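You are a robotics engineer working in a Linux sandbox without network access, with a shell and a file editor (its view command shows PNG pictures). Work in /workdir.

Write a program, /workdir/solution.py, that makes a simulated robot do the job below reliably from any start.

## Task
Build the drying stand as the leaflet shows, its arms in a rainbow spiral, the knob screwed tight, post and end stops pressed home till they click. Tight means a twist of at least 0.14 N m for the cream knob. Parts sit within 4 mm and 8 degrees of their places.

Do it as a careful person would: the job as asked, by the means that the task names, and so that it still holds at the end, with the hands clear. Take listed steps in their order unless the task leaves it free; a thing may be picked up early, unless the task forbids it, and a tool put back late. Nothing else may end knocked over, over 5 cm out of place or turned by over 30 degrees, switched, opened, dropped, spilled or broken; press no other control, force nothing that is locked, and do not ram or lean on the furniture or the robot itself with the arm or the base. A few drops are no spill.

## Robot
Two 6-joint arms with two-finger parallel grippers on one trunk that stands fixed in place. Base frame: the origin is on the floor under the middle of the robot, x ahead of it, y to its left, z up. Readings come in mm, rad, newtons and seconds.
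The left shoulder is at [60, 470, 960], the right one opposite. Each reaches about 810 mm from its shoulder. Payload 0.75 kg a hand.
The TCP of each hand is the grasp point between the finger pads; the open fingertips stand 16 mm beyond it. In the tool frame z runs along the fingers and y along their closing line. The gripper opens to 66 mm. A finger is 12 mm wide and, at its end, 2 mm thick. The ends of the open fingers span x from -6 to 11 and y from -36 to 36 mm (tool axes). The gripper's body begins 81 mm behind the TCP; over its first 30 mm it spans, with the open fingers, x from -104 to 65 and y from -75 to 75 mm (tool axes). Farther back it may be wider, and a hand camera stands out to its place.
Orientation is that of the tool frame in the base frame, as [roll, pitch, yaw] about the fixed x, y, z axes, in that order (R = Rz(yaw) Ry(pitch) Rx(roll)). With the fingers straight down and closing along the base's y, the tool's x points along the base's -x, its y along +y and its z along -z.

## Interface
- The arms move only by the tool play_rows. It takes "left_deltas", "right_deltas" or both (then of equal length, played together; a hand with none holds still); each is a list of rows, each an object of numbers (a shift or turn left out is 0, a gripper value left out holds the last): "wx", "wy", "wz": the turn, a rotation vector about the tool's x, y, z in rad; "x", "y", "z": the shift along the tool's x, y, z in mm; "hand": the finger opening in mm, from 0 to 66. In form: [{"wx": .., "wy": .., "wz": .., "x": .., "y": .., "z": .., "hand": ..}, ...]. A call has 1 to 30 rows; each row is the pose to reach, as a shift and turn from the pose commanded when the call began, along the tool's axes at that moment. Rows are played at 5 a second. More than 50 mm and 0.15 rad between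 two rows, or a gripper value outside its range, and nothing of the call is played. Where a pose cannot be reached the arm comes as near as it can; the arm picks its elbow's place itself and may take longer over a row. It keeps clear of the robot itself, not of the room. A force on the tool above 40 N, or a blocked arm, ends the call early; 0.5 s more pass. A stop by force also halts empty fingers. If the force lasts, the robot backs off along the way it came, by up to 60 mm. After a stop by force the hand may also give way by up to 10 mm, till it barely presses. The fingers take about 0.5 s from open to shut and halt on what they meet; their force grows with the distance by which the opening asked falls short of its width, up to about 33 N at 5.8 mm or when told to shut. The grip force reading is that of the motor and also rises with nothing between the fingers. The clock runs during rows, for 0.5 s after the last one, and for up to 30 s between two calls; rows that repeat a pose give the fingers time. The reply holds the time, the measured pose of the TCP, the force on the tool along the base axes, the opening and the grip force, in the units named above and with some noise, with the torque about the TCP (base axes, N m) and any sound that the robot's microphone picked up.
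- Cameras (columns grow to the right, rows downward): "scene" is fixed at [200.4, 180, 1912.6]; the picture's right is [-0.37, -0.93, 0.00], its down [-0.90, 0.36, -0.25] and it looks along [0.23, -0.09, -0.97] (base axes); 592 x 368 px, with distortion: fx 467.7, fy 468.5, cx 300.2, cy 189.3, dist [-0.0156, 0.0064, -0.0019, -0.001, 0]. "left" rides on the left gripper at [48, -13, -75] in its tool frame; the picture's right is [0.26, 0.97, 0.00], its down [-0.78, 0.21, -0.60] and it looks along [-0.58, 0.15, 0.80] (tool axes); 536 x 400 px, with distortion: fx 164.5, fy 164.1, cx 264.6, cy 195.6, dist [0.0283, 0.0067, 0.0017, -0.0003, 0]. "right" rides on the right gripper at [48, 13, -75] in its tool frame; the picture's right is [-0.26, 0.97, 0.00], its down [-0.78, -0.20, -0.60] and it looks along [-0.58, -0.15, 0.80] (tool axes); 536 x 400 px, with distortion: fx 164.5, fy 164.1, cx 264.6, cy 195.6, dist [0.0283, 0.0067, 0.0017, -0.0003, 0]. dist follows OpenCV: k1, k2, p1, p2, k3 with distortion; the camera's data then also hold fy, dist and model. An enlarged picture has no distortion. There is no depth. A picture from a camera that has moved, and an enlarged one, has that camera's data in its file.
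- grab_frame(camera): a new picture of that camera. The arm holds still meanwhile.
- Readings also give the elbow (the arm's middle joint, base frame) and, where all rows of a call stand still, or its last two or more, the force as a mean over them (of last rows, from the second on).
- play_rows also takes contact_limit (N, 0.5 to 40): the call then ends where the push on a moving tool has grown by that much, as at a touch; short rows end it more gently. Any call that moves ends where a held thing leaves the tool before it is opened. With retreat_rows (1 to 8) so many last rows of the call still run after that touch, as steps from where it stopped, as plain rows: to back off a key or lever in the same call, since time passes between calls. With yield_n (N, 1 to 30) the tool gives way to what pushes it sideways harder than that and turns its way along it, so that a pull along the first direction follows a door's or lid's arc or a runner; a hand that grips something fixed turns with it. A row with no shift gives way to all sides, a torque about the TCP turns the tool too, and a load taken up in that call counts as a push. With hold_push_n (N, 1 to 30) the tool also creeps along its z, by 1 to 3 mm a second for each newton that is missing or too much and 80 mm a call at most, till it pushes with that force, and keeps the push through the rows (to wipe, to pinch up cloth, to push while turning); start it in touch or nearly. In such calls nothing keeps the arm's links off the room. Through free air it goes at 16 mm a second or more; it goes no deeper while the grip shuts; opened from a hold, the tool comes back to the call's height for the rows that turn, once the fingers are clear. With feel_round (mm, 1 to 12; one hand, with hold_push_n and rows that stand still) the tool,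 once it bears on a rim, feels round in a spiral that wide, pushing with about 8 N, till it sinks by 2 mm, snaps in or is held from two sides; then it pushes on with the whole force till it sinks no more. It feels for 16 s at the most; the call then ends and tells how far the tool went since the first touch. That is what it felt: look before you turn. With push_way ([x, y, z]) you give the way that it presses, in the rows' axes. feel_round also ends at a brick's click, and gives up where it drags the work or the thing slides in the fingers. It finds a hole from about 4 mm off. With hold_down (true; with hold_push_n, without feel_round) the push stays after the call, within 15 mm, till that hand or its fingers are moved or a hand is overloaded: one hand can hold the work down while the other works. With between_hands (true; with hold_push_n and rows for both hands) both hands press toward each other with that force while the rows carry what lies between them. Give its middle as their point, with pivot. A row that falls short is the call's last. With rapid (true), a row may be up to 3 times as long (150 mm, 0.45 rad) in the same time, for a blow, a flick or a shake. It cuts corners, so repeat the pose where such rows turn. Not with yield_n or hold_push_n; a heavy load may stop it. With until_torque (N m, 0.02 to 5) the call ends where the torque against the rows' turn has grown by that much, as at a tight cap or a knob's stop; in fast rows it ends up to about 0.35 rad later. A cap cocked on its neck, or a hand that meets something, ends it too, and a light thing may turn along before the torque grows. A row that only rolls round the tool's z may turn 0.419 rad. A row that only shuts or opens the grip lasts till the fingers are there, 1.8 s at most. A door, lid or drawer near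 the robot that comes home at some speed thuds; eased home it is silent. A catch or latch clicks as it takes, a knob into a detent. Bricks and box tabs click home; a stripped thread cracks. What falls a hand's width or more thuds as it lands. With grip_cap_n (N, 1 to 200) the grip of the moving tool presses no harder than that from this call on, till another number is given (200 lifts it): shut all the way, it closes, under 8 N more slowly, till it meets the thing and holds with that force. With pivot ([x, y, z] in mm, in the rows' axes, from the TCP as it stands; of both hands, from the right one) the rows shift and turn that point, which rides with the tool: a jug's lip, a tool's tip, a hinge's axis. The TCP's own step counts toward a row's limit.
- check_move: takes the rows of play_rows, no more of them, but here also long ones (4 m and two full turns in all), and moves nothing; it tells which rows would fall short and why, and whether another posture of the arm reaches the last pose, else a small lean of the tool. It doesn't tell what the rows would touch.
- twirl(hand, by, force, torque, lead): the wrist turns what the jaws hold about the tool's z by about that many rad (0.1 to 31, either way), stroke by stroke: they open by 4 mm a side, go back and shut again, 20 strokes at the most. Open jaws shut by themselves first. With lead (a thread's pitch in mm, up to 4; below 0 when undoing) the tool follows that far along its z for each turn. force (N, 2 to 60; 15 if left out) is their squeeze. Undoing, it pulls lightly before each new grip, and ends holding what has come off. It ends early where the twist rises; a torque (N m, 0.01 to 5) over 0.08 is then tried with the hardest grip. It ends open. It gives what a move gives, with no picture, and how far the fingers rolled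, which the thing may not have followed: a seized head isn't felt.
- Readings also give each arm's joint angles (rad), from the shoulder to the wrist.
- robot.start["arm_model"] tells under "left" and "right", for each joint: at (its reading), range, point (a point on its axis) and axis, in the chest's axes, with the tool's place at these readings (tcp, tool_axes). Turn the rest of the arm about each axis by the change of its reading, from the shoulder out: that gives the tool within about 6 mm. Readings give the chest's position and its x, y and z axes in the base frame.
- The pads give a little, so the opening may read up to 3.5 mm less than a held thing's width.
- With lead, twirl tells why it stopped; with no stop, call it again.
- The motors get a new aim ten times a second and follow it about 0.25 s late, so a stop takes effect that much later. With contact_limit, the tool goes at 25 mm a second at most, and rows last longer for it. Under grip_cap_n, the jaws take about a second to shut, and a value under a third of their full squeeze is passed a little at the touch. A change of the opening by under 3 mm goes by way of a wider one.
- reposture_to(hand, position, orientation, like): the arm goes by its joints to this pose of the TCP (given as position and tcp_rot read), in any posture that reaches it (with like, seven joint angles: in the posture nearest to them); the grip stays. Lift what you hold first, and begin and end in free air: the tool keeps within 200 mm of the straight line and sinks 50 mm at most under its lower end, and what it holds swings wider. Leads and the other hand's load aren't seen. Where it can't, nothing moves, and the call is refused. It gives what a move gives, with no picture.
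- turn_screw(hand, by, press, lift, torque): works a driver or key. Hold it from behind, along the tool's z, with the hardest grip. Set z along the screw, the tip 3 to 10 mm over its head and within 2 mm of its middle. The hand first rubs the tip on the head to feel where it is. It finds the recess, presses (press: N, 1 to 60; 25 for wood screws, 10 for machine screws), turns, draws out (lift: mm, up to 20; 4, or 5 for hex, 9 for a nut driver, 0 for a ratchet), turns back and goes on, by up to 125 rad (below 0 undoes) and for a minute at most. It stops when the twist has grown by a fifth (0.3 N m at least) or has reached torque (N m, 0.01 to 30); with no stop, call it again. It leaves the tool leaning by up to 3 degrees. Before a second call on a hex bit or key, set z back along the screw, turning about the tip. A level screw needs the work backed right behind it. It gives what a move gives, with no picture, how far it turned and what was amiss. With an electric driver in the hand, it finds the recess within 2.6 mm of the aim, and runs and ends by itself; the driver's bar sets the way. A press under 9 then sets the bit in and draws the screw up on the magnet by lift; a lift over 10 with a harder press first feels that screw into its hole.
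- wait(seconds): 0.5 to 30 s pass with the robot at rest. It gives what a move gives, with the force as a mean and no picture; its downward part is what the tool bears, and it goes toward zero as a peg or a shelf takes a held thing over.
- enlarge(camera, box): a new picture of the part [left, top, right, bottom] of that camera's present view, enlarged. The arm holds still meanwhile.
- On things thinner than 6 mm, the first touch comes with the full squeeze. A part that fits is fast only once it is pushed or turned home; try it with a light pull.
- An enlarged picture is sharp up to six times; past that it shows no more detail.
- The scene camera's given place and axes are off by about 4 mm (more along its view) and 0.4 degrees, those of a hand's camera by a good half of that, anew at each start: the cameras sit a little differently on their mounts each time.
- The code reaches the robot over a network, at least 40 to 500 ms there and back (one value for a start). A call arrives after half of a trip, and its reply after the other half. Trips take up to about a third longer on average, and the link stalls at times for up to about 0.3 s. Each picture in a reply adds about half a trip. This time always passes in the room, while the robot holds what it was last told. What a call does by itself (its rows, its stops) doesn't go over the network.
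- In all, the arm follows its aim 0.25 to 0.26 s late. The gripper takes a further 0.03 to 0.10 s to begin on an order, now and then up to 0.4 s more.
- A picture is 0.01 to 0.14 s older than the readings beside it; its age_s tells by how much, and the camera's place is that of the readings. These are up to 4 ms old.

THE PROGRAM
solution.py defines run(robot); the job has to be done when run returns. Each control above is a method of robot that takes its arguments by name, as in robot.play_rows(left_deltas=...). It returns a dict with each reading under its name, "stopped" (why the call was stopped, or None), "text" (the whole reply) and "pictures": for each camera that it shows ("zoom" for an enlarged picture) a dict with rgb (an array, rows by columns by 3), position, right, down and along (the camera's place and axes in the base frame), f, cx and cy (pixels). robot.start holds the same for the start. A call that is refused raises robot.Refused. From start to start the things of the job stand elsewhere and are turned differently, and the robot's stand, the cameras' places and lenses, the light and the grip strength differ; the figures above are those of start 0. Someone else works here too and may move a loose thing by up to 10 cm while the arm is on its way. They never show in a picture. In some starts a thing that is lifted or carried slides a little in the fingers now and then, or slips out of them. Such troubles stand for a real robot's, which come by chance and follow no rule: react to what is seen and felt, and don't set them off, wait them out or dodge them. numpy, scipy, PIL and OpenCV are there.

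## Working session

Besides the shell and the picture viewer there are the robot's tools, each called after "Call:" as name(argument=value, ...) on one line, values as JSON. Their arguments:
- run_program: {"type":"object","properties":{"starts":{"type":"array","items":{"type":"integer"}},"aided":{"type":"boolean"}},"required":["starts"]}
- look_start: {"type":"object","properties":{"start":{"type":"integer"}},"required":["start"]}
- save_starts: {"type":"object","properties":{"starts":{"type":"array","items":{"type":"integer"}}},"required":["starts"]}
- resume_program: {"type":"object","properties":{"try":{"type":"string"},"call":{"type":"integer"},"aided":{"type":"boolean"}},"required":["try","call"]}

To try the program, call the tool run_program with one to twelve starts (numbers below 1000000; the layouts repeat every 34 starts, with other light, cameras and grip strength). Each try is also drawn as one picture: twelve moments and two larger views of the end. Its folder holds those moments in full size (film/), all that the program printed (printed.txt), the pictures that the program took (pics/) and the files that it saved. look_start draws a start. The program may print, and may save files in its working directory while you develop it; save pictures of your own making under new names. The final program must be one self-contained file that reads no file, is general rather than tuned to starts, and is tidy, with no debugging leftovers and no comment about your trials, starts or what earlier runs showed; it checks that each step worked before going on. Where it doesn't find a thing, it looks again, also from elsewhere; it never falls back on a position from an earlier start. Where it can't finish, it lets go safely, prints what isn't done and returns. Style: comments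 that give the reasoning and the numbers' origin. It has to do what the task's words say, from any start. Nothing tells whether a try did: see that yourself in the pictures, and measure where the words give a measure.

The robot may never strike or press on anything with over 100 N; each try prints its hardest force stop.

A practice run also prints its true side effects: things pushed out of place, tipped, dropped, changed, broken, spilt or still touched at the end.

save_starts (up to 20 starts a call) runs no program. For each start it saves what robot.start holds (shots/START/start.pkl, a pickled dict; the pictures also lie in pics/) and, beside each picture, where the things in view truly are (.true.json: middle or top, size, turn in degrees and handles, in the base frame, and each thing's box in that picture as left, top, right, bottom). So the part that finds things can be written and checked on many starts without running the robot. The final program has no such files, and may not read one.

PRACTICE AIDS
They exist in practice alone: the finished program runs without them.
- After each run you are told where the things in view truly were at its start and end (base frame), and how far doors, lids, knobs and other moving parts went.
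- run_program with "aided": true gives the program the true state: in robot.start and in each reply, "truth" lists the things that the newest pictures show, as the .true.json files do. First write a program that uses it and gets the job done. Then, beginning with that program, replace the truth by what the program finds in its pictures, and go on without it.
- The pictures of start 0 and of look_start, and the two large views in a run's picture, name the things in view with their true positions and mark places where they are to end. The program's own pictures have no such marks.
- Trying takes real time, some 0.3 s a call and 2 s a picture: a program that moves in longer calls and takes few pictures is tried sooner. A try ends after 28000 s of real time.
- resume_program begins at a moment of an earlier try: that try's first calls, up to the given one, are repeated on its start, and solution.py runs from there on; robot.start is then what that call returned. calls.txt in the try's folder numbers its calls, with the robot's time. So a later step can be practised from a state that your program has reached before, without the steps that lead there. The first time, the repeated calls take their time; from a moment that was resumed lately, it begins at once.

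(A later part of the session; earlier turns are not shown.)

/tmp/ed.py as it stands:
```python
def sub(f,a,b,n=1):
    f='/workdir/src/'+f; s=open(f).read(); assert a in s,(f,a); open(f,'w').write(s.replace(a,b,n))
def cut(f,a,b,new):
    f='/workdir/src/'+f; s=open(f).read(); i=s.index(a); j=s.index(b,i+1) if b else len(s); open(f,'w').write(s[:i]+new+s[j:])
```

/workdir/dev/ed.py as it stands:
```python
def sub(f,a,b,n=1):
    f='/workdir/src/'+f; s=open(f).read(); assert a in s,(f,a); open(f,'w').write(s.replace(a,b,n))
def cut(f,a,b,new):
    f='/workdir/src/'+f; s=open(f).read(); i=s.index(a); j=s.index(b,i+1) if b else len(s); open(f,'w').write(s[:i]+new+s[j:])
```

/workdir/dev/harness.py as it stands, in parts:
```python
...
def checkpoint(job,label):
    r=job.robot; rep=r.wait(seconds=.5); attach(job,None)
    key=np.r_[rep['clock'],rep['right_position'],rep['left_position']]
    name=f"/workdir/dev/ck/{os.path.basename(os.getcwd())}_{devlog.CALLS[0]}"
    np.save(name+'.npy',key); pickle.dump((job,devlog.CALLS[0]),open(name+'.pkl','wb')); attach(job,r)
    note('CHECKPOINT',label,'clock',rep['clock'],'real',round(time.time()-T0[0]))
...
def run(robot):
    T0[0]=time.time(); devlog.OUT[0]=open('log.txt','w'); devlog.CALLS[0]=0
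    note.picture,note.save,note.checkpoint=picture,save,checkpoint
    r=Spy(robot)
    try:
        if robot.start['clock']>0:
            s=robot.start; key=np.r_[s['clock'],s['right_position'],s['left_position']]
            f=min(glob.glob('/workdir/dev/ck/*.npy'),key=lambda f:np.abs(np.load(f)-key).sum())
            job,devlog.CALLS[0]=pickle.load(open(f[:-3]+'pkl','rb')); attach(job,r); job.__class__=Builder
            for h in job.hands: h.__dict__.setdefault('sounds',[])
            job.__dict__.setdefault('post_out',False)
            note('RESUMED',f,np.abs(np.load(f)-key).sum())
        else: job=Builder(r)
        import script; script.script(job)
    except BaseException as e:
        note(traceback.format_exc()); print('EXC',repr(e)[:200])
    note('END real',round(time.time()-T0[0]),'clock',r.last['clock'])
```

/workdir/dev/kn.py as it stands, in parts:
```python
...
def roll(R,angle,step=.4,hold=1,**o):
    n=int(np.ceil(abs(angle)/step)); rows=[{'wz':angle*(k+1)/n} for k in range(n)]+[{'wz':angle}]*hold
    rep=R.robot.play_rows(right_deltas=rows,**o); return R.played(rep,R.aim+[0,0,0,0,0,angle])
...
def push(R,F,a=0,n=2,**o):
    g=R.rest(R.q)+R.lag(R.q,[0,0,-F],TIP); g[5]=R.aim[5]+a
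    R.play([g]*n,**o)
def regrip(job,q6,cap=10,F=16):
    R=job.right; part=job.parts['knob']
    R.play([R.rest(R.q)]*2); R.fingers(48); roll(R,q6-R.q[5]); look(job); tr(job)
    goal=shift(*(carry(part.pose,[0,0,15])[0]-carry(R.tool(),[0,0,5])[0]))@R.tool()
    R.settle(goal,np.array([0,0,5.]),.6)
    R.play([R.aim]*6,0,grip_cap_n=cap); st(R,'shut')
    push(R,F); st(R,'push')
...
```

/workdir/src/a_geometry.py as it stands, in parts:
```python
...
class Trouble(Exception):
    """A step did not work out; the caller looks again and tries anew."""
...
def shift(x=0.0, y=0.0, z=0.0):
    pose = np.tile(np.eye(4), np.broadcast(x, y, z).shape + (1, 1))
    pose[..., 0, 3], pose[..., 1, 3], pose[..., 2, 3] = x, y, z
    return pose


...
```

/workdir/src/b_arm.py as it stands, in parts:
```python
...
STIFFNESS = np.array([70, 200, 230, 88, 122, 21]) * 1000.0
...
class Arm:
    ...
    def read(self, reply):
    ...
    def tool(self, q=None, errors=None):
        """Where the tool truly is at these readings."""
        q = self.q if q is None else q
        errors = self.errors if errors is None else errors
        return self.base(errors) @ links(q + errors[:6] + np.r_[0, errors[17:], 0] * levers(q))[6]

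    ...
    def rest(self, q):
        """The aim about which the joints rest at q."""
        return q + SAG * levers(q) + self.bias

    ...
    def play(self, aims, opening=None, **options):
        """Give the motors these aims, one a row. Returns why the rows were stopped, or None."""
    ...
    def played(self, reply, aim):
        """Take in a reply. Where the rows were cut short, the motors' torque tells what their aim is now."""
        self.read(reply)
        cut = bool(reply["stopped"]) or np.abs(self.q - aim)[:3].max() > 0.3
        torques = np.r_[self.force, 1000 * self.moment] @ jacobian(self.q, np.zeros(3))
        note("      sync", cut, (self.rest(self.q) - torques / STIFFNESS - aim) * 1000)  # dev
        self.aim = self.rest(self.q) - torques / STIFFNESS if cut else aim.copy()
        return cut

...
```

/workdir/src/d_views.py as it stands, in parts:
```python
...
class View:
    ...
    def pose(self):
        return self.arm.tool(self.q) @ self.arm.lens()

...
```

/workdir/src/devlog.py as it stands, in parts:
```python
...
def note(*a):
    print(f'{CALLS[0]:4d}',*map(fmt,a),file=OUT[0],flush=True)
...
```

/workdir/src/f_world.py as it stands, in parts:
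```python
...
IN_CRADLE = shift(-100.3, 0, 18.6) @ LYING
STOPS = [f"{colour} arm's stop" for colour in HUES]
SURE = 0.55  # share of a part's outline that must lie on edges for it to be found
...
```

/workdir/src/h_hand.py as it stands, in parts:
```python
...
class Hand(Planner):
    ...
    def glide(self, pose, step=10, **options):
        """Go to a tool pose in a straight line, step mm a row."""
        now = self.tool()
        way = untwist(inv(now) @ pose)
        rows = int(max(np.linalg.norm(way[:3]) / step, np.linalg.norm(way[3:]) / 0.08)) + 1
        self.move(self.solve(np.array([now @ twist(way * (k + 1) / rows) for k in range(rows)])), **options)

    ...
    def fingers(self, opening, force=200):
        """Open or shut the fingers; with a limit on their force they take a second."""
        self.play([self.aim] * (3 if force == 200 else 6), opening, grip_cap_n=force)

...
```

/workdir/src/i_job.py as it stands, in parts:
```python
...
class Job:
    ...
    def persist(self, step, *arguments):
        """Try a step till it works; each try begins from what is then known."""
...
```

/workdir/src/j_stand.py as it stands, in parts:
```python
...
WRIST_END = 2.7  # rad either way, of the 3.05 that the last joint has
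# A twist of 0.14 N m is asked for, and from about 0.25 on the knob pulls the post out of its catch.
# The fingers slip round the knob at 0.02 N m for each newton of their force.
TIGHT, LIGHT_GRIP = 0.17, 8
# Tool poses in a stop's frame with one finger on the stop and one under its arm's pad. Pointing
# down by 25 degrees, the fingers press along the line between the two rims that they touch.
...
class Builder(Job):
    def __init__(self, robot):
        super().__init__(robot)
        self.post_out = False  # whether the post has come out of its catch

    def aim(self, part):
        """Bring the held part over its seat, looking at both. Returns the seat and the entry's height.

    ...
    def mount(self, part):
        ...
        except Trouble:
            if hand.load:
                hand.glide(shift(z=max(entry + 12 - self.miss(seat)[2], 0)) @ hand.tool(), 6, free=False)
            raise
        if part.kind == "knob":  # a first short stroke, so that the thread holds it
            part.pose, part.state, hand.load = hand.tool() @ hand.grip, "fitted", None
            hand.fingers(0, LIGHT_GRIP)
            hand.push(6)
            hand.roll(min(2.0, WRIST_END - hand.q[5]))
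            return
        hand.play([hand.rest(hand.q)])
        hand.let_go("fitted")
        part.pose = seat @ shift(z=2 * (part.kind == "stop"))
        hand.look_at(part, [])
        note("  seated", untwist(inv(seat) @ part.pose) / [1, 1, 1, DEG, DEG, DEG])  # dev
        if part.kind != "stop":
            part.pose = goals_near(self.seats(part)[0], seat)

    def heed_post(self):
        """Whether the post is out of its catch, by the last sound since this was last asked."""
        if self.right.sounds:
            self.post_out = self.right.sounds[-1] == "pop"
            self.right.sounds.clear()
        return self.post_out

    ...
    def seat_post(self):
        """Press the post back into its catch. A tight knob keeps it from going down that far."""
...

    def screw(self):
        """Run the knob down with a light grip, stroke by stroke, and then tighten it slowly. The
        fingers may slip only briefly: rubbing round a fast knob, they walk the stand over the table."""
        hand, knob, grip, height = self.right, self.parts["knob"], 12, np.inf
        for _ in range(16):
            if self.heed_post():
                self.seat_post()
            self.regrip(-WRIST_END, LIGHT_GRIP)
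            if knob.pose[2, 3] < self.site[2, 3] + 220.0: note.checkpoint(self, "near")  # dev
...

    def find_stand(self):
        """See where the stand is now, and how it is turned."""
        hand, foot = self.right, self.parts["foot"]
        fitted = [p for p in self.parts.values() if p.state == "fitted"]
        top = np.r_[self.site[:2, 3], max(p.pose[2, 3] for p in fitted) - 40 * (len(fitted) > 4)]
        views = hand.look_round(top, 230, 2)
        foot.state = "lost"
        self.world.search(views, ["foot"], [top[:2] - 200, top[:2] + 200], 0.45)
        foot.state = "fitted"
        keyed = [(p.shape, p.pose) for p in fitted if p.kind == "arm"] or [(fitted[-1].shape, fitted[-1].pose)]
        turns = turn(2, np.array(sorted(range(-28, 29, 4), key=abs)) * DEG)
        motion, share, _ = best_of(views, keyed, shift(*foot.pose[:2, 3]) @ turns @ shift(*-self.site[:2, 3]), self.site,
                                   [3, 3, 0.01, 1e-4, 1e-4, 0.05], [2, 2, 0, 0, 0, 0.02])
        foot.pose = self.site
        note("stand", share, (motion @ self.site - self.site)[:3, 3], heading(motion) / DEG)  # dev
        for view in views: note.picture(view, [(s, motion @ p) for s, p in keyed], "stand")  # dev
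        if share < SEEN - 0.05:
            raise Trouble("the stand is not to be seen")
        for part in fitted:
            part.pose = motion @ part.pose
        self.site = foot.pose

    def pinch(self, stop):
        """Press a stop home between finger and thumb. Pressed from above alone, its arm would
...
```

```bash
cd /workdir; f(){ ./kl $1 | sed 's/ F \[/ F/; s/open //; s/REPLY play_rows None//' | cut -c1-${2:-70}; }; echo 037; f 037 | grep -E "fit|pop|snap" | tail -12; f 037 | tail -22 | grep -v truth; echo 035; f 035 | grep -v truth; echo 039; f 039 | grep -v truth
```

```text
037
 259 fit 0.84 [-1.2 -0.5 6.5
 266 fit 0.83 [-1.4 -0.8 5.5
 276 fit 0.82 [-1.6 -0.7 4.4
 288 fit 0.81 [-1.5 -1.0 3.5
 293  ['heard: pop'
 296 fit 0.74 [-1.6 0.6 3.5
 307 fit 0.77 [-1.5 -0.5 2.2
 315 fit 0.77 [-2.3 -0.1 1.2
 327 fit 0.78 [-0.9 -2.4 0.7
 349 fit 0.75 [-1.4 -2.4 0.3
 325 turn M -5.0 F2.4 0.1 -0.4 29.50 8.00 z 970.1
 325 t_gripper_force: 8.0
right_joint angles: [-0.113, 0.215, 0.0, 1.59, 0.059, 1.374, 0.782
right_elbow: [181.1, -483.8, 1239.9
right joints allow a turn about the tool's z of: [2.269, -3.84
chest position: [0.1, -0.0, 959.8
chest axes: [[1.0, 0.0, 0.0, [0.0, 1.0, 0.0, [0.0, 0.0, 1.0
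stopped in row 10 (right hand): the torque grew by the amount asked; t
 326 CHECKPOINT stopped clock 473.20 real 230
 327 fit 0.78 [-0.9 -2.4 0.7
 329   turn M 6.5 F1.2 -0.2 -0.1 29.50 9.20 z 970.0
 331   turn M 7.5 F1.6 -0.0 0.4 29.50 9.10 z 970.0
 333   turn M 6.0 F-1.1 0.5 -0.0 29.50 9.70 z 970.1
 335   turn M 5.5 F-0.8 0.2 -0.0 29.50 9.60 z 970.1
 337   turn M 8.5 F-4.8 0.8 0.0 29.50 9.20 z 970.2
 339   turn M 5.0 F-1.7 0.5 -0.0 29.50 9.30 z 970.4
 341   turn M 5.0 F1.4 -0.4 -0.0 29.50 9.20 z 970.4
 343   turn M 11.0 F-3.2 0.5 0.3 29.50 9.70 z 970.4
 345   turn M 10.5 F2.2 -0.2 0.9 29.50 9.50 z 970.2
 347   turn M 8.5 F-0.0 0.2 0.1 29.20 9.10 z 970.2
 349 fit 0.75 [-1.4 -2.4 0.3
 349 END real 260 clock 493.30
035
 680 RESUMED /workdir/dev/ck/032_start0_680.npy 0.20
 685 Mz [-4.0 -5.0 -5.0 -4.0 -2.0 -6.0 M -4.3 F-3.7 0.7 -0.8 open 47.5
 691 shut Mz [4.0 6.0 5.0 4.0 5.0 4.0 M 4.7 F-1.8 0.1 2.1 30.20 15.10 
 695   turn Mz [4.0 3.0 4.0 4.0 M 3.8 F-1.9 0.1 1.9 30.20 14.50 z 967.
 699   turn Mz [13.0 11.0 11.0 12.0 M 11.8 F-5.0 0.3 0.2 30.20 15.80 z
 703   turn Mz [13.0 12.0 8.0 16.0 M 12.2 F-4.9 0.2 0.1 30.20 15.00 z 
 704  ['heard: pop'
 707   turn Mz [6.0 -2.0 -7.0 -3.0 M -1.5 F-2.8 0.2 -0.2 30.20 14.40 z
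 711 back Mz [-8.0 -4.0 -7.0 -5.0 M -6.0 F-2.9 0.7 0.1 30.20 14.10 z 9
 712 lift Mz [0.0 M 0.0 F2.6 0.0 -1.1 30.20 13.90 z 967.3
 713 lift Mz [-2.0 M -2.0 F1.9 0.2 -2.9 30.20 14.50 z 967.5
 714 lift Mz [-3.0 M -3.0 F3.3 -0.3 -1.5 30.20 14.50 z 968.8
 715 lift Mz [1.0 M 1.0 F5.4 -0.2 -1.1 30.20 14.40 z 969.0
 716 lift Mz [-1.0 M -1.0 F1.8 -1.0 -3.8 30.20 14.10 z 969.2
 717 lift Mz [-4.0 M -4.0 F7.0 -0.9 -4.0 29.90 13.90 z 972.5
 719 push Mz [0.0 M 0.0 F-0.5 -0.9 -1.8 29.90 14.10 z 971.4
 720 push Mz [1.0 M 1.0 F-4.2 0.2 -2.1 29.90 14.50 z 968.7
 721 push Mz [0.0 M 0.0 F-2.0 0.7 2.8 29.90 13.90 z 968.5
 722 push Mz [1.0 M 1.0 F-3.4 0.8 3.1 29.90 14.30 z 967.9
 723 push Mz [-3.0 M -3.0 F-4.1 0.4 3.8 29.90 13.90 z 967.2
 724 push Mz [-1.0 M -1.0 F-3.1 1.0 6.5 29.90 14.10 z 967.2
 725 push Mz [-2.0 M -2.0 F-4.8 0.7 7.2 29.90 13.50 z 967.1
 726 push Mz [-1.0 M -1.0 F-3.1 1.0 10.1 29.90 13.60 z 967.0
 727 push Mz [-1.0 M -1.0 F-3.2 1.1 12.1 29.90 13.60 z 966.9
 728 push Mz [3.0 M 3.0 F-3.8 -0.2 14.0 29.90 13.30 z 966.4
 730 END real 203 clock 1090.60
039
 680 RESUMED /workdir/dev/ck/032_start0_680.npy 0.20
 681 fit 0.84 [-2.8 -2.2 -0.7
 682 fit 0.84 [-2.7 -2.2 -0.7
 683 shut M -1.0 F-4.2 0.6 -0.2 30.20 15.40 z 967.1
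 685   turn M 13.5 F-1.5 -0.2 2.1 30.20 14.90 z 967.0
 686  ['heard: pop'
 687   turn M 6.5 F-2.3 0.1 0.2 30.20 15.50 z 967.1
 690 fit 0.81 [-2.5 -2.3 -0.9
 691 fit 0.81 [-2.5 -2.3 -0.9
 692 CHECKPOINT popped clock 1049.00 real 38
 693 shut M -1.0 F-2.9 0.3 -0.0 29.50 32.80 z 967.1
 694 push 8 0 0 M -4.0 F0.7 -0.2 7.9 29.50 32.60 z 966.8
 695 push 14 0 0 M -2.0 F2.0 -0.8 14.8 29.50 32.90 z 966.7
 696 push 20 0 0 M -2.0 F2.3 0.1 21.8 29.50 33.10 z 966.5
 697 push 20 4 0 M -1.0 F-3.9 0.8 17.9 29.50 32.90 z 966.4
 698 push 20 0 4 M 13.0 F1.3 -2.3 19.5 29.50 33.50 z 966.4
 699 push 20 -4 0 M 15.0 F3.1 1.1 18.1 29.50 33.00 z 966.0
 700 push 20 0 -4 M 8.0 F0.6 3.6 17.8 29.50 33.20 z 965.8
 701 push 26 0 0 M 2.0 F-1.8 1.2 23.2 29.50 33.50 z 965.6
 702 push 26 4 0 M 2.0 F-4.4 0.6 23.7 29.20 32.80 z 965.3
 703 push 26 -4 0 M -2.0 F5.6 -0.6 27.6 29.20 33.60 z 965.2
 704 push 32 0 0 M 6.0 F3.0 0.9 30.1 29.20 33.00 z 965.0
 705 push 32 4 0 M 4.0 F0.3 0.3 29.1 29.20 32.90 z 964.8
 706 push 32 -4 0 M 9.0 F0.2 1.0 28.8 29.20 33.00 z 964.5
 707 fit 0.74 [-3.3 -3.2 -1.5
 710 fit 0.78 [-2.7 -2.6 -1.0
 713 end M 3.0 F3.7 -0.9 0.4 48.20 0.00 z 964.4
 713 END real 129 clock 1069.30
```

```bash
cd /workdir; f(){ ./kl $1 | grep -v -E "truth|RESUMED|END|CHECK" | sed 's/ F \[[-0-9.]* [-0-9.]* / Fz/; s/open [0-9.]* //; s/REPLY play_rows None//; s/  */ /g; s/\(\.[0-9]\)0 /\1 /g' | cut -c1-${2:-56}; }; for r in 046 040 042 045 047 048 049; do echo "== $r"; f $r; done
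```

```text
== 046
 324 shut M 1.0 Fz-0.4 32.9 z 969.2
 325 push M -5.0 Fz19.7 33.4 z 967.4
 326 push M -6.0 Fz19.0 32.9 z 967.3
 327 0.396 M 11.0 Fz19.2 33.3 z 967.4
 328 0.792 M 10.0 Fz17.2 32.6 z 967.1
 329 1.188 M 12.0 Fz15.1 33.4 z 966.8
 330 1.594 M 10.0 Fz15.7 33.3 z 966.5
 331 1.993 M 11.0 Fz15.8 33.5 z 966.2
 332 2.392 M 12.0 Fz16.6 32.9 z 965.8
 333 2.795 M 20.0 Fz17.0 33.1 z 965.4
 334 2.805 M 19.0 Fz17.6 32.8 z 965.4
 335 2.821 M 24.0 Fz15.8 32.9 z 965.4
 336 2.836 M 22.0 Fz18.8 33.1 z 965.4
 337 2.852 M 25.0 Fz15.4 33.1 z 965.4
 338 2.866 M 26.0 Fz16.2 33.0 z 965.2
 339 2.880 M 28.0 Fz17.6 33.4 z 965.1
 341 held M 28.0 Fz18.3 32.7 z 965.1
 343 undo 2.873 M 13.0 Fz17.1 32.9 z 965.1
 344 undo 2.868 M 9.0 Fz18.5 33.3 z 965.0
 345 undo 2.856 M 0.0 Fz18.1 32.9 z 965.0
 346 undo 2.853 M 1.0 Fz18.4 32.2 z 965.0
 347 undo 2.834 M 0.0 Fz18.2 32.8 z 965.0
 348 undo 2.788 M -16.0 Fz18.8 32.7 z 965.0
 349 undo 2.743 M -16.0 Fz18.2 32.6 z 965.0
 350 undo 2.687 M -21.0 Fz17.8 32.8 z 965.0
 351 undo 2.638 M -17.0 Fz19.3 32.9 z 965.0
 352 undo 2.434 M -11.0 Fz16.0 33.4 z 964.8
 353 undo 2.237 M -8.0 Fz16.5 32.9 z 964.8
 354 undo 2.039 M -12.0 Fz15.9 33.0 z 964.7
 355 undo 1.835 M -9.0 Fz16.1 32.7 z 964.7
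 356 fit 0.23 [-1.2 -0.2 -1.2
== 040
 694 fit 0.81 [-2.3 -3.0 -0.9
 700 shut M -3.0 Fz-0.5 33.3 z 969.4
 701 push M 5.0 Fz11.6 33.4 z 969.1
 702 undo 0.025 M -4.0 Fz13.7 33.2 z 969.0
 703 undo 0.025 M -6.0 Fz11.1 32.8 z 969.0
 704 undo 0.025 M -8.0 Fz13.4 33.0 z 968.9
 705 undo 0.025 M -19.0 Fz13.3 33.0 z 969.0
 706 undo 0.025 M -20.0 Fz14.6 33.5 z 968.9
 707 undo 0.025 M -27.0 Fz11.0 33.3 z 968.9
 708 undo 0.025 M -29.0 Fz13.9 32.6 z 969.0
 709 undo 0.025 M -30.0 Fz11.9 32.9 z 968.9
 710 undo 0.4 M -32.0 Fz12.5 32.8 z 968.9
 711 undo 0.4 M -33.0 Fz12.6 33.3 z 968.9
 712 ['heard: snap'
 712 undo 0.4 M -4.0 Fz11.4 33.3 z 969.1
 715 fit 0.81 [-2.2 -2.8 -0.5
== 042
 718 fit 0.83 [-1.8 -2.7 -0.8
 726 shut M -3.0 Fz-0.2 32.9 z 968.1
 727 push M -1.0 Fz-0.5 32.8 z 968.2
 728 ['heard: pop'
 728 0.054 M 8.0 Fz-0.2 32.9 z 968.2
 729 ['heard: snap'
 729 0.085 M 9.0 Fz0.3 32.7 z 968.2
 730 0.116 M 13.0 Fz0.5 32.8 z 968.2
 731 0.149 M 10.0 Fz2.3 32.4 z 968.2
 732 0.174 M 8.0 Fz1.9 33.2 z 968.2
 733 0.202 M 10.0 Fz1.2 33.3 z 968.2
 734 0.231 M 11.0 Fz1.6 32.8 z 968.2
 735 0.261 M 8.0 Fz0.8 33.3 z 968.1
 736 0.290 M 15.0 Fz0.1 33.3 z 968.1
 737 0.321 M 10.0 Fz0.1 33.0 z 968.2
 738 0.349 M 12.0 Fz0.9 32.8 z 968.1
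 739 0.381 M 8.0 Fz0.5 33.6 z 968.0
 740 0.409 M 12.0 Fz0.0 32.9 z 968.0
 741 0.438 M 3.0 Fz0.2 32.4 z 968.0
 742 0.474 M 13.0 Fz1.0 33.2 z 968.0
== 045
 720 fit 0.83 [-3.1 -2.4 -0.6
 726 ['heard: pop'
 726 shut M -6.0 Fz-0.4 9.4 z 968.9
 727 ['heard: snap'
 727 push M 0.0 Fz12.0 7.7 z 964.8
 728 firm M -1.0 Fz11.5 32.1 z 964.8
 729 0.388 M 12.0 Fz14.6 33.2 z 964.9
 730 0.790 M 11.0 Fz11.5 32.0 z 964.5
 731 ['heard: pop'
 731 1.191 M 10.0 Fz11.9 32.3 z 964.1
 732 REPLY play_rows stopped in row 2 (right hand): the 
 732 1.250 M -6.0 Fz2.3 32.3 z 964.1
 734 fit 0.88 [-1.8 -1.8 -0.9
 735 push M -3.0 Fz5.7 33.5 z 964.0
 736 1.251 M 5.0 Fz6.8 33.0 z 964.0
 737 1.261 M 6.0 Fz7.0 33.4 z 964.0
 738 1.271 M 9.0 Fz6.6 32.9 z 964.0
 739 1.287 M 9.0 Fz6.9 32.4 z 964.0
 740 1.299 M 3.0 Fz7.5 33.0 z 964.0
 741 1.311 M 9.0 Fz5.2 33.0 z 964.0
 742 1.323 M 12.0 Fz10.9 32.6 z 963.9
 743 1.333 M 13.0 Fz7.8 33.1 z 963.9
 744 1.339 M 21.0 Fz8.5 33.4 z 963.9
 745 1.351 M 30.0 Fz7.3 32.8 z 964.0
 747 held M 26.3 Fz6.9 33.3 z 964.0
 748 undo 1.350 M 12.0 Fz11.4 33.3 z 963.9
 749 undo 1.344 M 10.0 Fz8.0 33.5 z 963.9
 750 undo 1.337 M 6.0 Fz9.7 32.7 z 963.9
 751 undo 1.328 M -3.0 Fz11.5 32.9 z 963.9
 752 undo 1.317 M -5.0 Fz8.3 33.1 z 963.9
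 753 undo 1.300 M -9.0 Fz8.9 32.9 z 963.9
 754 ['heard: snap'
 754 undo 1.000 M -14.0 Fz10.6 32.6 z 963.6
 755 undo 0.703 M -9.0 Fz8.4 32.9 z 963.7
 756 undo 0.403 M -11.0 Fz11.8 32.4 z 963.7
 757 undo 0.104 M -10.0 Fz10.8 32.1 z 963.6
 758 undo -0.203 M -9.0 Fz11.0 32.2 z 963.7
 759 fit 0.76 [-2.3 -2.4 -0.4
== 047
 740 fit 0.84 [-3.0 -2.2 -1.0
 746 shut M -7.0 Fz0.4 33.0 z 967.9
 747 push M -6.0 Fz19.8 33.5 z 967.5
 748 0.189 M 12.0 Fz18.3 32.4 z 967.7
 749 0.391 M 10.0 Fz17.6 33.2 z 967.6
 750 0.591 M 10.0 Fz18.2 33.3 z 967.6
 751 ['heard: pop'
 751 0.786 M 16.0 Fz17.0 32.9 z 966.5
 754 held M 10.0 Fz17.1 32.9 z 966.5
 758 fit 0.86 [-2.7 -2.0 -1.3
== 048
 760 side [68.8 72.2 -8.0 0.08
 763 side [68.8 -72.2 -8.0 0.12
== 049
 760 shut M -5.0 Fz0.0 32.9 z 967.0
 761 push M 9.0 Fz17.7 33.2 z 966.4
 762 push M 8.0 Fz24.7 33.2 z 966.4
 763 push M 1.0 Fz31.2 32.2 z 966.2
 764 undo -0.033 M -5.0 Fz32.4 33.1 z 966.1
 765 undo -0.067 M -7.0 Fz30.5 33.3 z 966.1
 766 undo -0.106 M -7.0 Fz30.5 32.6 z 966.1
 767 undo -0.142 M -30.0 Fz31.6 33.3 z 966.2
 768 undo -0.185 M -27.0 Fz32.9 33.3 z 966.1
 769 undo -0.225 M -32.0 Fz31.8 33.1 z 966.1
 770 undo -0.261 M -32.0 Fz31.3 32.8 z 966.0
 771 undo -0.299 M -32.0 Fz30.9 33.1 z 966.0
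 772 push M -34.0 Fz32.3 32.9 z 966.1
 773 -0.274 M 4.0 Fz32.6 33.5 z 966.0
 774 -0.241 M 11.0 Fz30.2 33.1 z 966.0
 775 -0.201 M 11.0 Fz29.8 32.8 z 966.0
 776 -0.160 M 9.0 Fz29.2 32.9 z 966.0
 777 -0.119 M 19.0 Fz28.8 33.0 z 966.0
 778 -0.100 M 14.0 Fz29.9 33.0 z 965.9
 779 -0.065 M 23.0 Fz29.3 33.1 z 965.9
 780 -0.045 M 34.0 Fz28.6 33.1 z 965.9
 782 held M 28.7 Fz30.4 32.8 z 965.8
 784 eased M 14.0 Fz3.9 33.0 z 966.3
 786 fit 0.83 [-1.7 -2.1 -1.2
```

```bash
cd /workdir; cat > dev/script.py <<'EOF'
from kn import *
def script(job):
    LIMIT[0]=900
    hand=job.right
    def series(label,step,n,top=None):
        out=[]; after=0
        for k in range(n):
            hand.roll(step); s=''.join(x[0].upper() for x in hand.sounds); job.heed_post()
            out.append('%d:%d%s'%(round(hand.q[5]*100),round(hand.moment[2]*100),s))
            if top:
                after+=bool(after or 'P' in s)
                if after>3 or hand.moment[2]>top: break
        note('SERIES',label,' '.join(out),'| Fz',hand.force[2],'z',hand.tool()[2,3])
    hand.push(6); hand.roll(1.1-hand.q[5])
    for F,cap in ((7,18),(18,200),(3,18)):
        hand.fingers(0,cap); hand.push(F)
        series(f'up F{F}',.05,24,.40); top=hand.q[5]
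        hand.fingers(0,200); hand.push(12)
        series('down',-.06,6); series('down',-.15,3)
        if job.post_out: series('down more',-.3,4)
        note('SERIES post_out',job.post_out)
        if job.post_out: break
        q=hand.q[5]; job.regrip(1.0,8); hand.push(6); hand.roll(max(top-q-.65,0.01)); note('SERIES offset',1.0-q)
EOF
```

```text
(no output)
```

Call:
resume_program(try="054_start0", call=679)

```text
start 0: the program ran to its end; ended at 1177 s after 118 calls; force stops 0; side effects: stand knob is still touched; picture: runs/055_start0/film.png
truly, at the start (base frame, mm): cream stand foot middle [545.0, 40.0, 756.0], turned -90.0 degrees; white drip dish middle [549.0, 419.0, 745.0], turned 91.0 degrees; white sleeve middle [566.0, 222.0, 766.0], turned -96.0 degrees; red stand arm middle [445.0, -230.0, 747.0], turned -90.0 degrees; orange stand arm middle [371.0, 400.0, 747.0], turned 90.0 degrees; yellow stand arm middle [510.0, -230.0, 747.0], turned -90.0 degrees; green stand arm middle [458.0, 178.0, 747.0], turned -179.0 degrees; blue stand arm middle [374.0, -164.0, 747.0], turned -86.0 degrees; purple stand arm middle [445.0, 310.0, 747.0], turned 90.0 degrees; steel collar middle [581.0, -85.0, 740.0], turned -52.0 degrees; steel post middle [380.0, 33.0, 755.0], turned 176.0 degrees; white end stop middle [585.0, -160.0, 746.0], turned -90.0 degrees; white end stop middle [585.0, -210.0, 746.0], turned -90.0 degrees; white end stop middle [585.0, -260.0, 746.0], turned -90.0 degrees; white end stop middle [645.0, -160.0, 746.0], turned -90.0 degrees; white end stop middle [645.0, -210.0, 746.0], turned -90.0 degrees
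truly, at the end (base frame, mm): cream stand foot middle [469.0, -509.0, 750.0], turned -81.0 degrees; white drip dish middle [469.0, -509.0, 779.0], turned 14.0 degrees; white sleeve middle [469.0, -508.0, 803.0], turned 68.0 degrees; red stand arm middle [463.0, -454.0, 844.0], turned 95.0 degrees; orange stand arm middle [419.0, -486.0, 862.0], turned 155.0 degrees; yellow stand arm middle [424.0, -541.0, 879.0], turned -144.0 degrees; green stand arm middle [474.0, -564.0, 897.0], turned -85.0 degrees; blue stand arm middle [518.0, -533.0, 915.0], turned -26.0 degrees; purple stand arm middle [514.0, -478.0, 933.0], turned 34.0 degrees; steel collar middle [468.0, -508.0, 945.0], turned -127.0 degrees; white end stop middle [585.0, -160.0, 746.0], turned -90.0 degrees; white end stop middle [585.0, -210.0, 746.0], turned -90.0 degrees; white end stop middle [585.0, -260.0, 746.0], turned -90.0 degrees; white end stop middle [645.0, -160.0, 746.0], turned -90.0 degrees; white end stop middle [645.0, -210.0, 746.0], turned -90.0 degrees; white end stop middle [603.0, -297.0, 746.0], turned 123.0 degrees
```

```bash
cd /workdir; grep -E "SERIES|END|knob|Error" runs/055*/log.txt | cut -c1-330
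```

```text
 705 SERIES up F7 114:9 119:10 124:7 129:9 134:11 139:8 144:9 149:15 154:10 159:8 164:9 169:13 174:13 179:15 184:16 189:19 194:21 199:30 204:33 209:37 213:34 218:44 | Fz 7.20 z 971.01
 713 SERIES down 215:-36 209:-39 204:-34 198:-27 191:-23 184:-18 | Fz 11.70 z 970.63
 716 SERIES down 170:-4 154:-8 140:-10 | Fz 9.90 z 970.73
 716 SERIES post_out False
 719   knob 0.75 [-1.3 -1.1 -1.4]
 724 SERIES offset -0.40
 739 SERIES up F18 117:10 122:8 127:10 132:13 137:14 142:16 147:13 151:22 157:30 161:28 166:32 171:35 176:42 | Fz 18.70 z 971.86
 747 SERIES down 173:-29 168:-28 161:-22 155:-19 149:-15 143:-12 | Fz 10.50 z 971.87
 750 SERIES down 128:-10 113:-15 98:-14 | Fz 13.10 z 971.66
 750 SERIES post_out False
 753   knob 0.85 [-1.4 -1.1 -1.4]
 759 SERIES offset 0.02
 778 SERIES up F3 116:7 121:14 127:5 132:8 136:10 142:11 146:14 151:16 157:20 161:20 166:25 170:28 176:29 181:9P 187:7 192:13 196:35S | Fz -0.10 z 973.16
 786 SERIES down 193:-32 188:-31 181:-30 175:-22 169:-22 163:-16 | Fz 13.60 z 972.66
 789 SERIES down 148:-7 133:-7 118:-9 | Fz 12.10 z 972.55
 789 SERIES post_out False
 792   knob 0.83 [-1.6 -1.3 -1.4]
 797 SERIES offset -0.18
 797 END real 474 clock 1177.20
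```

```bash
cd /workdir; cat > /tmp/e.py <<'EOF'
from ed import *
cut('j_stand.py','# A twist of 0.14','# Tool poses in a stop','''# A twist of 0.14 N m is asked for; the rest allows for the readings' noise. Much more would pull the
# post out of its catch. The fingers slip round the knob at 0.02 N m for each newton of their force.
TIGHT, LIGHT_GRIP, FIRM_GRIP = 0.18, 8, 22
''')
sub('j_stand.py','''come out of its catch

    def aim''','''come out of its catch
        self.running = []  # torques felt while the knob runs freely: the wrist's own friction

    def aim''')
sub('j_stand.py','''hand.roll(min(2.0, WRIST_END - hand.q[5]))
            return''','''hand.roll(min(2.0, WRIST_END - hand.q[5]))
            return self.running.append(hand.moment[2])''')
cut('j_stand.py','    def screw(','    def find_stand(','''    def tighten(self):
        """Turn on in steps of some 0.03 N m. Returns whether the knob got tight."""
        hand, twists = self.right, []
        hand.fingers(0, FIRM_GRIP)
        hand.push(10)
        while hand.q[5] < WRIST_END + 0.15 and len(twists) < 40 and not self.heed_post():
            hand.roll(0.05)
            twists.append(hand.moment[2] - np.median(self.running))
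            if twists[-1] > TIGHT / 2:  # one reading is good to 0.03 N m only
                hand.read(self.robot.wait(seconds=0.5))
                twists.append(hand.moment[2] - np.median(self.running))
            note("   tighten", hand.q[5], np.array(twists[-2:]) * 100, hand.force)  # dev
            if len(twists) >= 4 and np.mean(twists[-4:]) > TIGHT:
                hand.play([hand.aim - [0, 0, 0, 0, 0, 0.012]] * 2)  # unwind the wrist
                return True
            if len(twists) >= 12 and np.mean(twists[-4:]) < 0.04:
                break
        return False

    def screw(self):
        """Run the knob down with a light grip, stroke by stroke, and tighten it where it stalls. The
        fingers may slip only briefly: rubbing round a fast knob, they walk the stand over the table."""
        hand, knob, height = self.right, self.parts["knob"], np.inf
        for _ in range(16):
            if self.heed_post():
                self.seat_post()
            self.regrip(-WRIST_END, LIGHT_GRIP)
            stalled, height = knob.pose[2, 3] > height - 0.4, knob.pose[2, 3]  # a stroke brings 1.07 mm
            hand.push(7)
            if not stalled and not hand.roll(WRIST_END - hand.q[5], until_torque=0.08):
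                note("  stroke", hand.moment[2], hand.force, hand.opening, hand.sounds)  # dev
                self.running.append(hand.moment[2])
            elif hand.q[5] < WRIST_END - 0.5:
                if self.tighten():
                    hand.fingers(WIDTHS["knob"] + 19)
                    if not self.heed_post():
                        return hand.glide(hand.tool() @ shift(z=-40), 8)
                height = np.inf
        raise Trouble("the knob doesn't get tight")

''')
s=open('/workdir/dev/harness.py').read()
s=s.replace("job.__dict__.setdefault('post_out',False)","job.__dict__.setdefault('post_out',False); job.__dict__.setdefault('running',[.09,.09])")
open('/workdir/dev/harness.py','w').write(s)
sub('b_arm.py','''        note("      sync", cut, (self.rest(self.q) - torques / STIFFNESS - aim) * 1000)  # dev\n''','')
EOF
PYTHONPATH=/tmp python3 /tmp/e.py
cat > dev/script.py <<'EOF'
from kn import *
def script(job):
    LIMIT[0]=1100
    hand=job.right; P=job.parts
    job.screw()
    note.checkpoint(job,'screwed')
    job.find_stand()
    for s in STOPS:
        job.persist(job.mount,P[s])
    note.checkpoint(job,'all on')
    for s in STOPS:
        job.pinch(P[s])
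EOF
cd dev; PYTHONPATH=$PYTHONPATH:/workdir/src python3 -c "import script"
```

```text
(no output)
```

Call:
resume_program(try="054_start0", call=679)

```text
start 0: the program ran to its end; ended at 1498 s after 335 calls; force stops 0; side effects: none; picture: runs/056_start0/film.png
truly, at the start (base frame, mm): cream stand foot middle [545.0, 40.0, 756.0], turned -90.0 degrees; white drip dish middle [549.0, 419.0, 745.0], turned 91.0 degrees; white sleeve middle [566.0, 222.0, 766.0], turned -96.0 degrees; red stand arm middle [445.0, -230.0, 747.0], turned -90.0 degrees; orange stand arm middle [371.0, 400.0, 747.0], turned 90.0 degrees; yellow stand arm middle [510.0, -230.0, 747.0], turned -90.0 degrees; green stand arm middle [458.0, 178.0, 747.0], turned -179.0 degrees; blue stand arm middle [374.0, -164.0, 747.0], turned -86.0 degrees; purple stand arm middle [445.0, 310.0, 747.0], turned 90.0 degrees; steel collar middle [581.0, -85.0, 740.0], turned -52.0 degrees; steel post middle [380.0, 33.0, 755.0], turned 176.0 degrees; white end stop middle [585.0, -160.0, 746.0], turned -90.0 degrees; white end stop middle [585.0, -210.0, 746.0], turned -90.0 degrees; white end stop middle [585.0, -260.0, 746.0], turned -90.0 degrees; white end stop middle [645.0, -160.0, 746.0], turned -90.0 degrees; white end stop middle [645.0, -210.0, 746.0], turned -90.0 degrees
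truly, at the end (base frame, mm): cream stand foot middle [464.0, -517.0, 750.0], turned -88.0 degrees; white drip dish middle [465.0, -517.0, 779.0], turned 7.0 degrees; white sleeve middle [465.0, -516.0, 803.0], turned 64.0 degrees; red stand arm middle [460.0, -462.0, 844.0], turned 95.0 degrees; orange stand arm middle [415.0, -494.0, 862.0], turned 155.0 degrees; yellow stand arm middle [420.0, -549.0, 879.0], turned -144.0 degrees; green stand arm middle [471.0, -572.0, 897.0], turned -84.0 degrees; blue stand arm middle [516.0, -538.0, 915.0], turned -23.0 degrees; purple stand arm middle [510.0, -485.0, 933.0], turned 36.0 degrees; steel collar middle [465.0, -516.0, 945.0], turned -119.0 degrees; white end stop middle [478.0, -631.0, 909.0], turned -122.0 degrees; white end stop middle [571.0, -562.0, 926.0], turned -126.0 degrees; white end stop middle [372.0, -585.0, 891.0], turned -175.0 degrees; white end stop middle [559.0, -449.0, 945.0], turned -113.0 degrees; cream knob middle [465.0, -517.0, 961.0], turned -140.0 degrees; dusky pink towel middle [832.0, -371.0, 756.0], its own corners [[887.0, -499.0, 733.0], [858.0, -370.0, 733.0], [874.0, -278.0, 733.0], [708.0, -395.0, 734.0]], 24% lying open
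```

```bash
cd /workdir; ./kl 056 | grep -v -E "enter|lookout|look_at|closed|fetch" | sed "s/ arm's stop//; s/  */ /g" | cut -c1-90 | head -110
```

```text
 679 RESUMED /workdir/dev/ck/054_start0_679.npy 0.30
 682 knob 0.85 [-1.8 0.1 -0.5
 687 REPLY stopped in row 14 (right hand): the torque grew by the amount asked heard: pop
 688 REPLY heard: snap
 691 tighten 2.07 [23.0 15.0 [-0.3 0.4 7.5
 693 tighten 2.12 [11.0 12.0 [3.6 -0.5 9.6
 695 tighten 2.17 [23.0 13.0 [3.9 -0.3 5.8
 696 tighten 2.22 [13.0 6.0 [3.7 0.3 4.8
 698 tighten 2.27 [17.0 17.0 [5.7 -0.8 6.9
 700 tighten 2.32 [11.0 12.0 [5.0 -1.3 6.7
 702 tighten 2.36 [13.0 9.0 [5.2 -0.7 5.8
 704 tighten 2.41 [13.0 12.0 [5.9 -0.9 5.0
 706 tighten 2.47 [14.0 7.0 [6.6 -0.9 5.9
 707 tighten 2.51 [7.0 9.0 [3.9 -1.6 4.1
 709 tighten 2.57 [19.0 10.0 [5.6 -2.5 6.2
 711 tighten 2.62 [19.0 10.0 [5.3 -2.8 6.7
 713 tighten 2.67 [16.0 7.0 [4.5 -3.1 6.6
 715 tighten 2.72 [10.0 10.0 [7.0 -3.3 8.7
 716 tighten 2.78 [10.0 8.0 [10.1 -4.3 9.1
 717 tighten 2.82 [8.0 9.0 [5.2 -3.3 7.1
 719 tighten 2.87 [11.0 14.0 [5.8 -3.3 7.0
 722 knob 0.85 [-6.8 -8.6 -1.7
 730 REPLY stopped in row 3 (right hand): the torque grew by the amount asked
 734 tighten -2.46 [29.0 21.0 [-2.5 0.1 8.3
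 736 tighten -2.41 [26.0 13.0 [-2.6 -0.2 8.1
 740 CHECKPOINT screwed clock 1131.40 real 242
 746 found foot 0.78 [462.7 -519.0 728.8 0.00
 746 stand 0.57 [-7.0 -7.7 -0.0 -4.34
 756 hold red 0.82 [-0.5 0.2 -0.4 -0.1 -0.1 0.0 17.60
 757 CHECKPOINT red held clock 1155.00 real 265
 759 hold red 0.86 [0.0 0.1 0.0 -0.0 0.1 -0.0 17.60
 760 base 0.67 0.67 [4.9 -0.8 -0.2 [0.1 1.0 -0.5
 762 hold red 0.90 [0.3 -0.4 0.0 0.0 0.0 -0.0 17.60
 763 base 0.62 0.60 [4.4 -0.6 0.3 [0.1 1.0 -0.5
 781 gap 0.47 5.51
 785 seated [-1.0 0.2 -0.4 0.0 -0.2 -0.9
 795 hold orange 0.82 [-0.5 -0.2 0.5 0.5 -0.9 -0.2 17.30
 796 CHECKPOINT orange held clock 1193.90 real 306
 798 hold orange 0.88 [0.3 -0.3 0.2 0.2 0.0 -0.0 17.30
 799 base 0.63 0.63 [0.7 1.3 0.3 [-0.1 0.1 -1.6
 801 hold orange 0.84 [-0.1 0.3 -0.4 -0.1 -0.0 -0.0 17.30
 802 base 0.61 0.59 [0.9 1.1 0.1 [-0.1 0.1 -1.6
 808 gap 0.76 1.06
 812 seated [0.7 -0.2 -0.6 0.1 -0.1 4.6
 821 hold yellow 0.84 [-0.8 0.2 0.6 0.0 0.8 -0.0 17.60
 822 CHECKPOINT yellow held clock 1222.80 real 334
 824 hold yellow 0.90 [-0.8 -1.1 0.6 0.1 0.1 -0.1 17.60
 825 base 0.62 0.62 [0.3 -0.9 -0.2 [0.1 0.4 -1.1
 827 hold yellow 0.92 [0.0 0.2 -0.3 0.1 -0.0 -0.0 17.60
 828 base 0.54 0.53 [0.5 -0.9 -0.3 [0.1 0.4 -1.1
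 841 gap 0.45 4.04
 845 seated [1.4 -0.2 -0.8 0.3 0.1 -0.1
 854 hold green 0.86 [-0.5 -0.4 0.9 0.5 -0.8 -0.2 17.60
 855 CHECKPOINT green held clock 1261.10 real 377
 857 hold green 0.76 [-0.2 -0.1 -0.0 -0.0 0.2 -0.1 17.60
 858 base 0.61 0.61 [2.3 -1.7 -1.0 [-0.1 0.9 0.5
 860 hold green 0.84 [-0.0 -0.2 0.3 -0.0 -0.1 -0.0 17.60
 861 base 0.58 0.59 [2.2 -1.8 -0.9 [-0.1 0.9 0.5
 870 gap 0.50 3.73
 874 seated [-0.7 -0.5 -0.9 0.8 0.5 -1.8
 885 hold blue 0.91 [0.3 -0.2 -0.3 0.5 -2.0 -0.1 16.90
 886 CHECKPOINT blue held clock 1299.40 real 420
 888 hold blue 0.85 [-0.4 -0.7 -0.0 0.1 -0.0 -0.0 16.90
 889 base 0.58 0.58 [1.9 0.9 0.7 [0.5 0.2 1.3
 891 hold blue 0.86 [0.0 0.2 0.2 0.0 -0.0 -0.0 16.90
 892 base 0.49 0.52 [2.0 0.5 -0.1 [0.5 0.2 1.3
 902 gap 0.52 2.99
 906 seated [0.6 -0.2 -1.1 0.2 0.7 -2.2
 916 hold purple 0.83 [-0.4 -0.1 0.2 0.2 -0.2 -0.2 17.60
 917 CHECKPOINT purple held clock 1335.40 real 461
 919 hold purple 0.88 [-0.3 -0.5 0.0 -0.1 -0.0 -0.0 17.60
 920 base 0.64 0.64 [-1.1 0.8 0.5 [0.1 0.7 1.1
 922 hold purple 0.86 [0.0 0.3 0.2 0.1 0.0 -0.1 17.60
 923 base 0.50 0.48 [-0.2 1.2 -0.4 [0.1 0.7 1.1
 946 gap 0.49 2.65
 950 seated [0.4 0.3 -0.7 -0.0 0.8 -0.9
 951 CHECKPOINT all on clock 1370.50 real 503
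 951 pinch red 0.88 285 3 [34.4 36.8 102.1 -55.2 83.2 53.2
 959 REPLY heard: snap
 959 pinched 33.10 [-0.4 0.2 0.9 ['snap'
 961 pinch orange 0.36 270 2 [32.1 28.9 119.0 -48.6 88.5 65.1
 968 REPLY heard: snap
 968 pinched 33.80 [2.4 1.9 -2.7 ['snap'
 970 pinch yellow 1.22 75 9 [-49.7 28.4 109.6 51.6 91.2 -54.0
 981 REPLY heard: snap
 981 pinched 34.20 [1.0 -0.3 -2.0 ['snap'
 983 pinch green 0.26 45 8 [-48.4 30.1 106.1 76.8 77.1 -42.7
 990 REPLY heard: snap
 990 pinched 33.80 [-2.4 2.2 1.5 ['snap'
 992 pinch blue 0.58 75 9 [-32.0 47.0 65.2 63.6 94.2 -24.8
1000 REPLY heard: snap
1000 pinched 33.10 [1.6 -1.3 -1.3 ['snap'
1002 pinch purple 1.07 285 3 [23.1 36.1 81.8 -60.3 85.6 30.6
1012 REPLY heard: snap, pop
1012 pinched 34.20 [1.1 0.0 -2.7 ['snap', 'pop'
1014 END real 648 clock 1498.20
```

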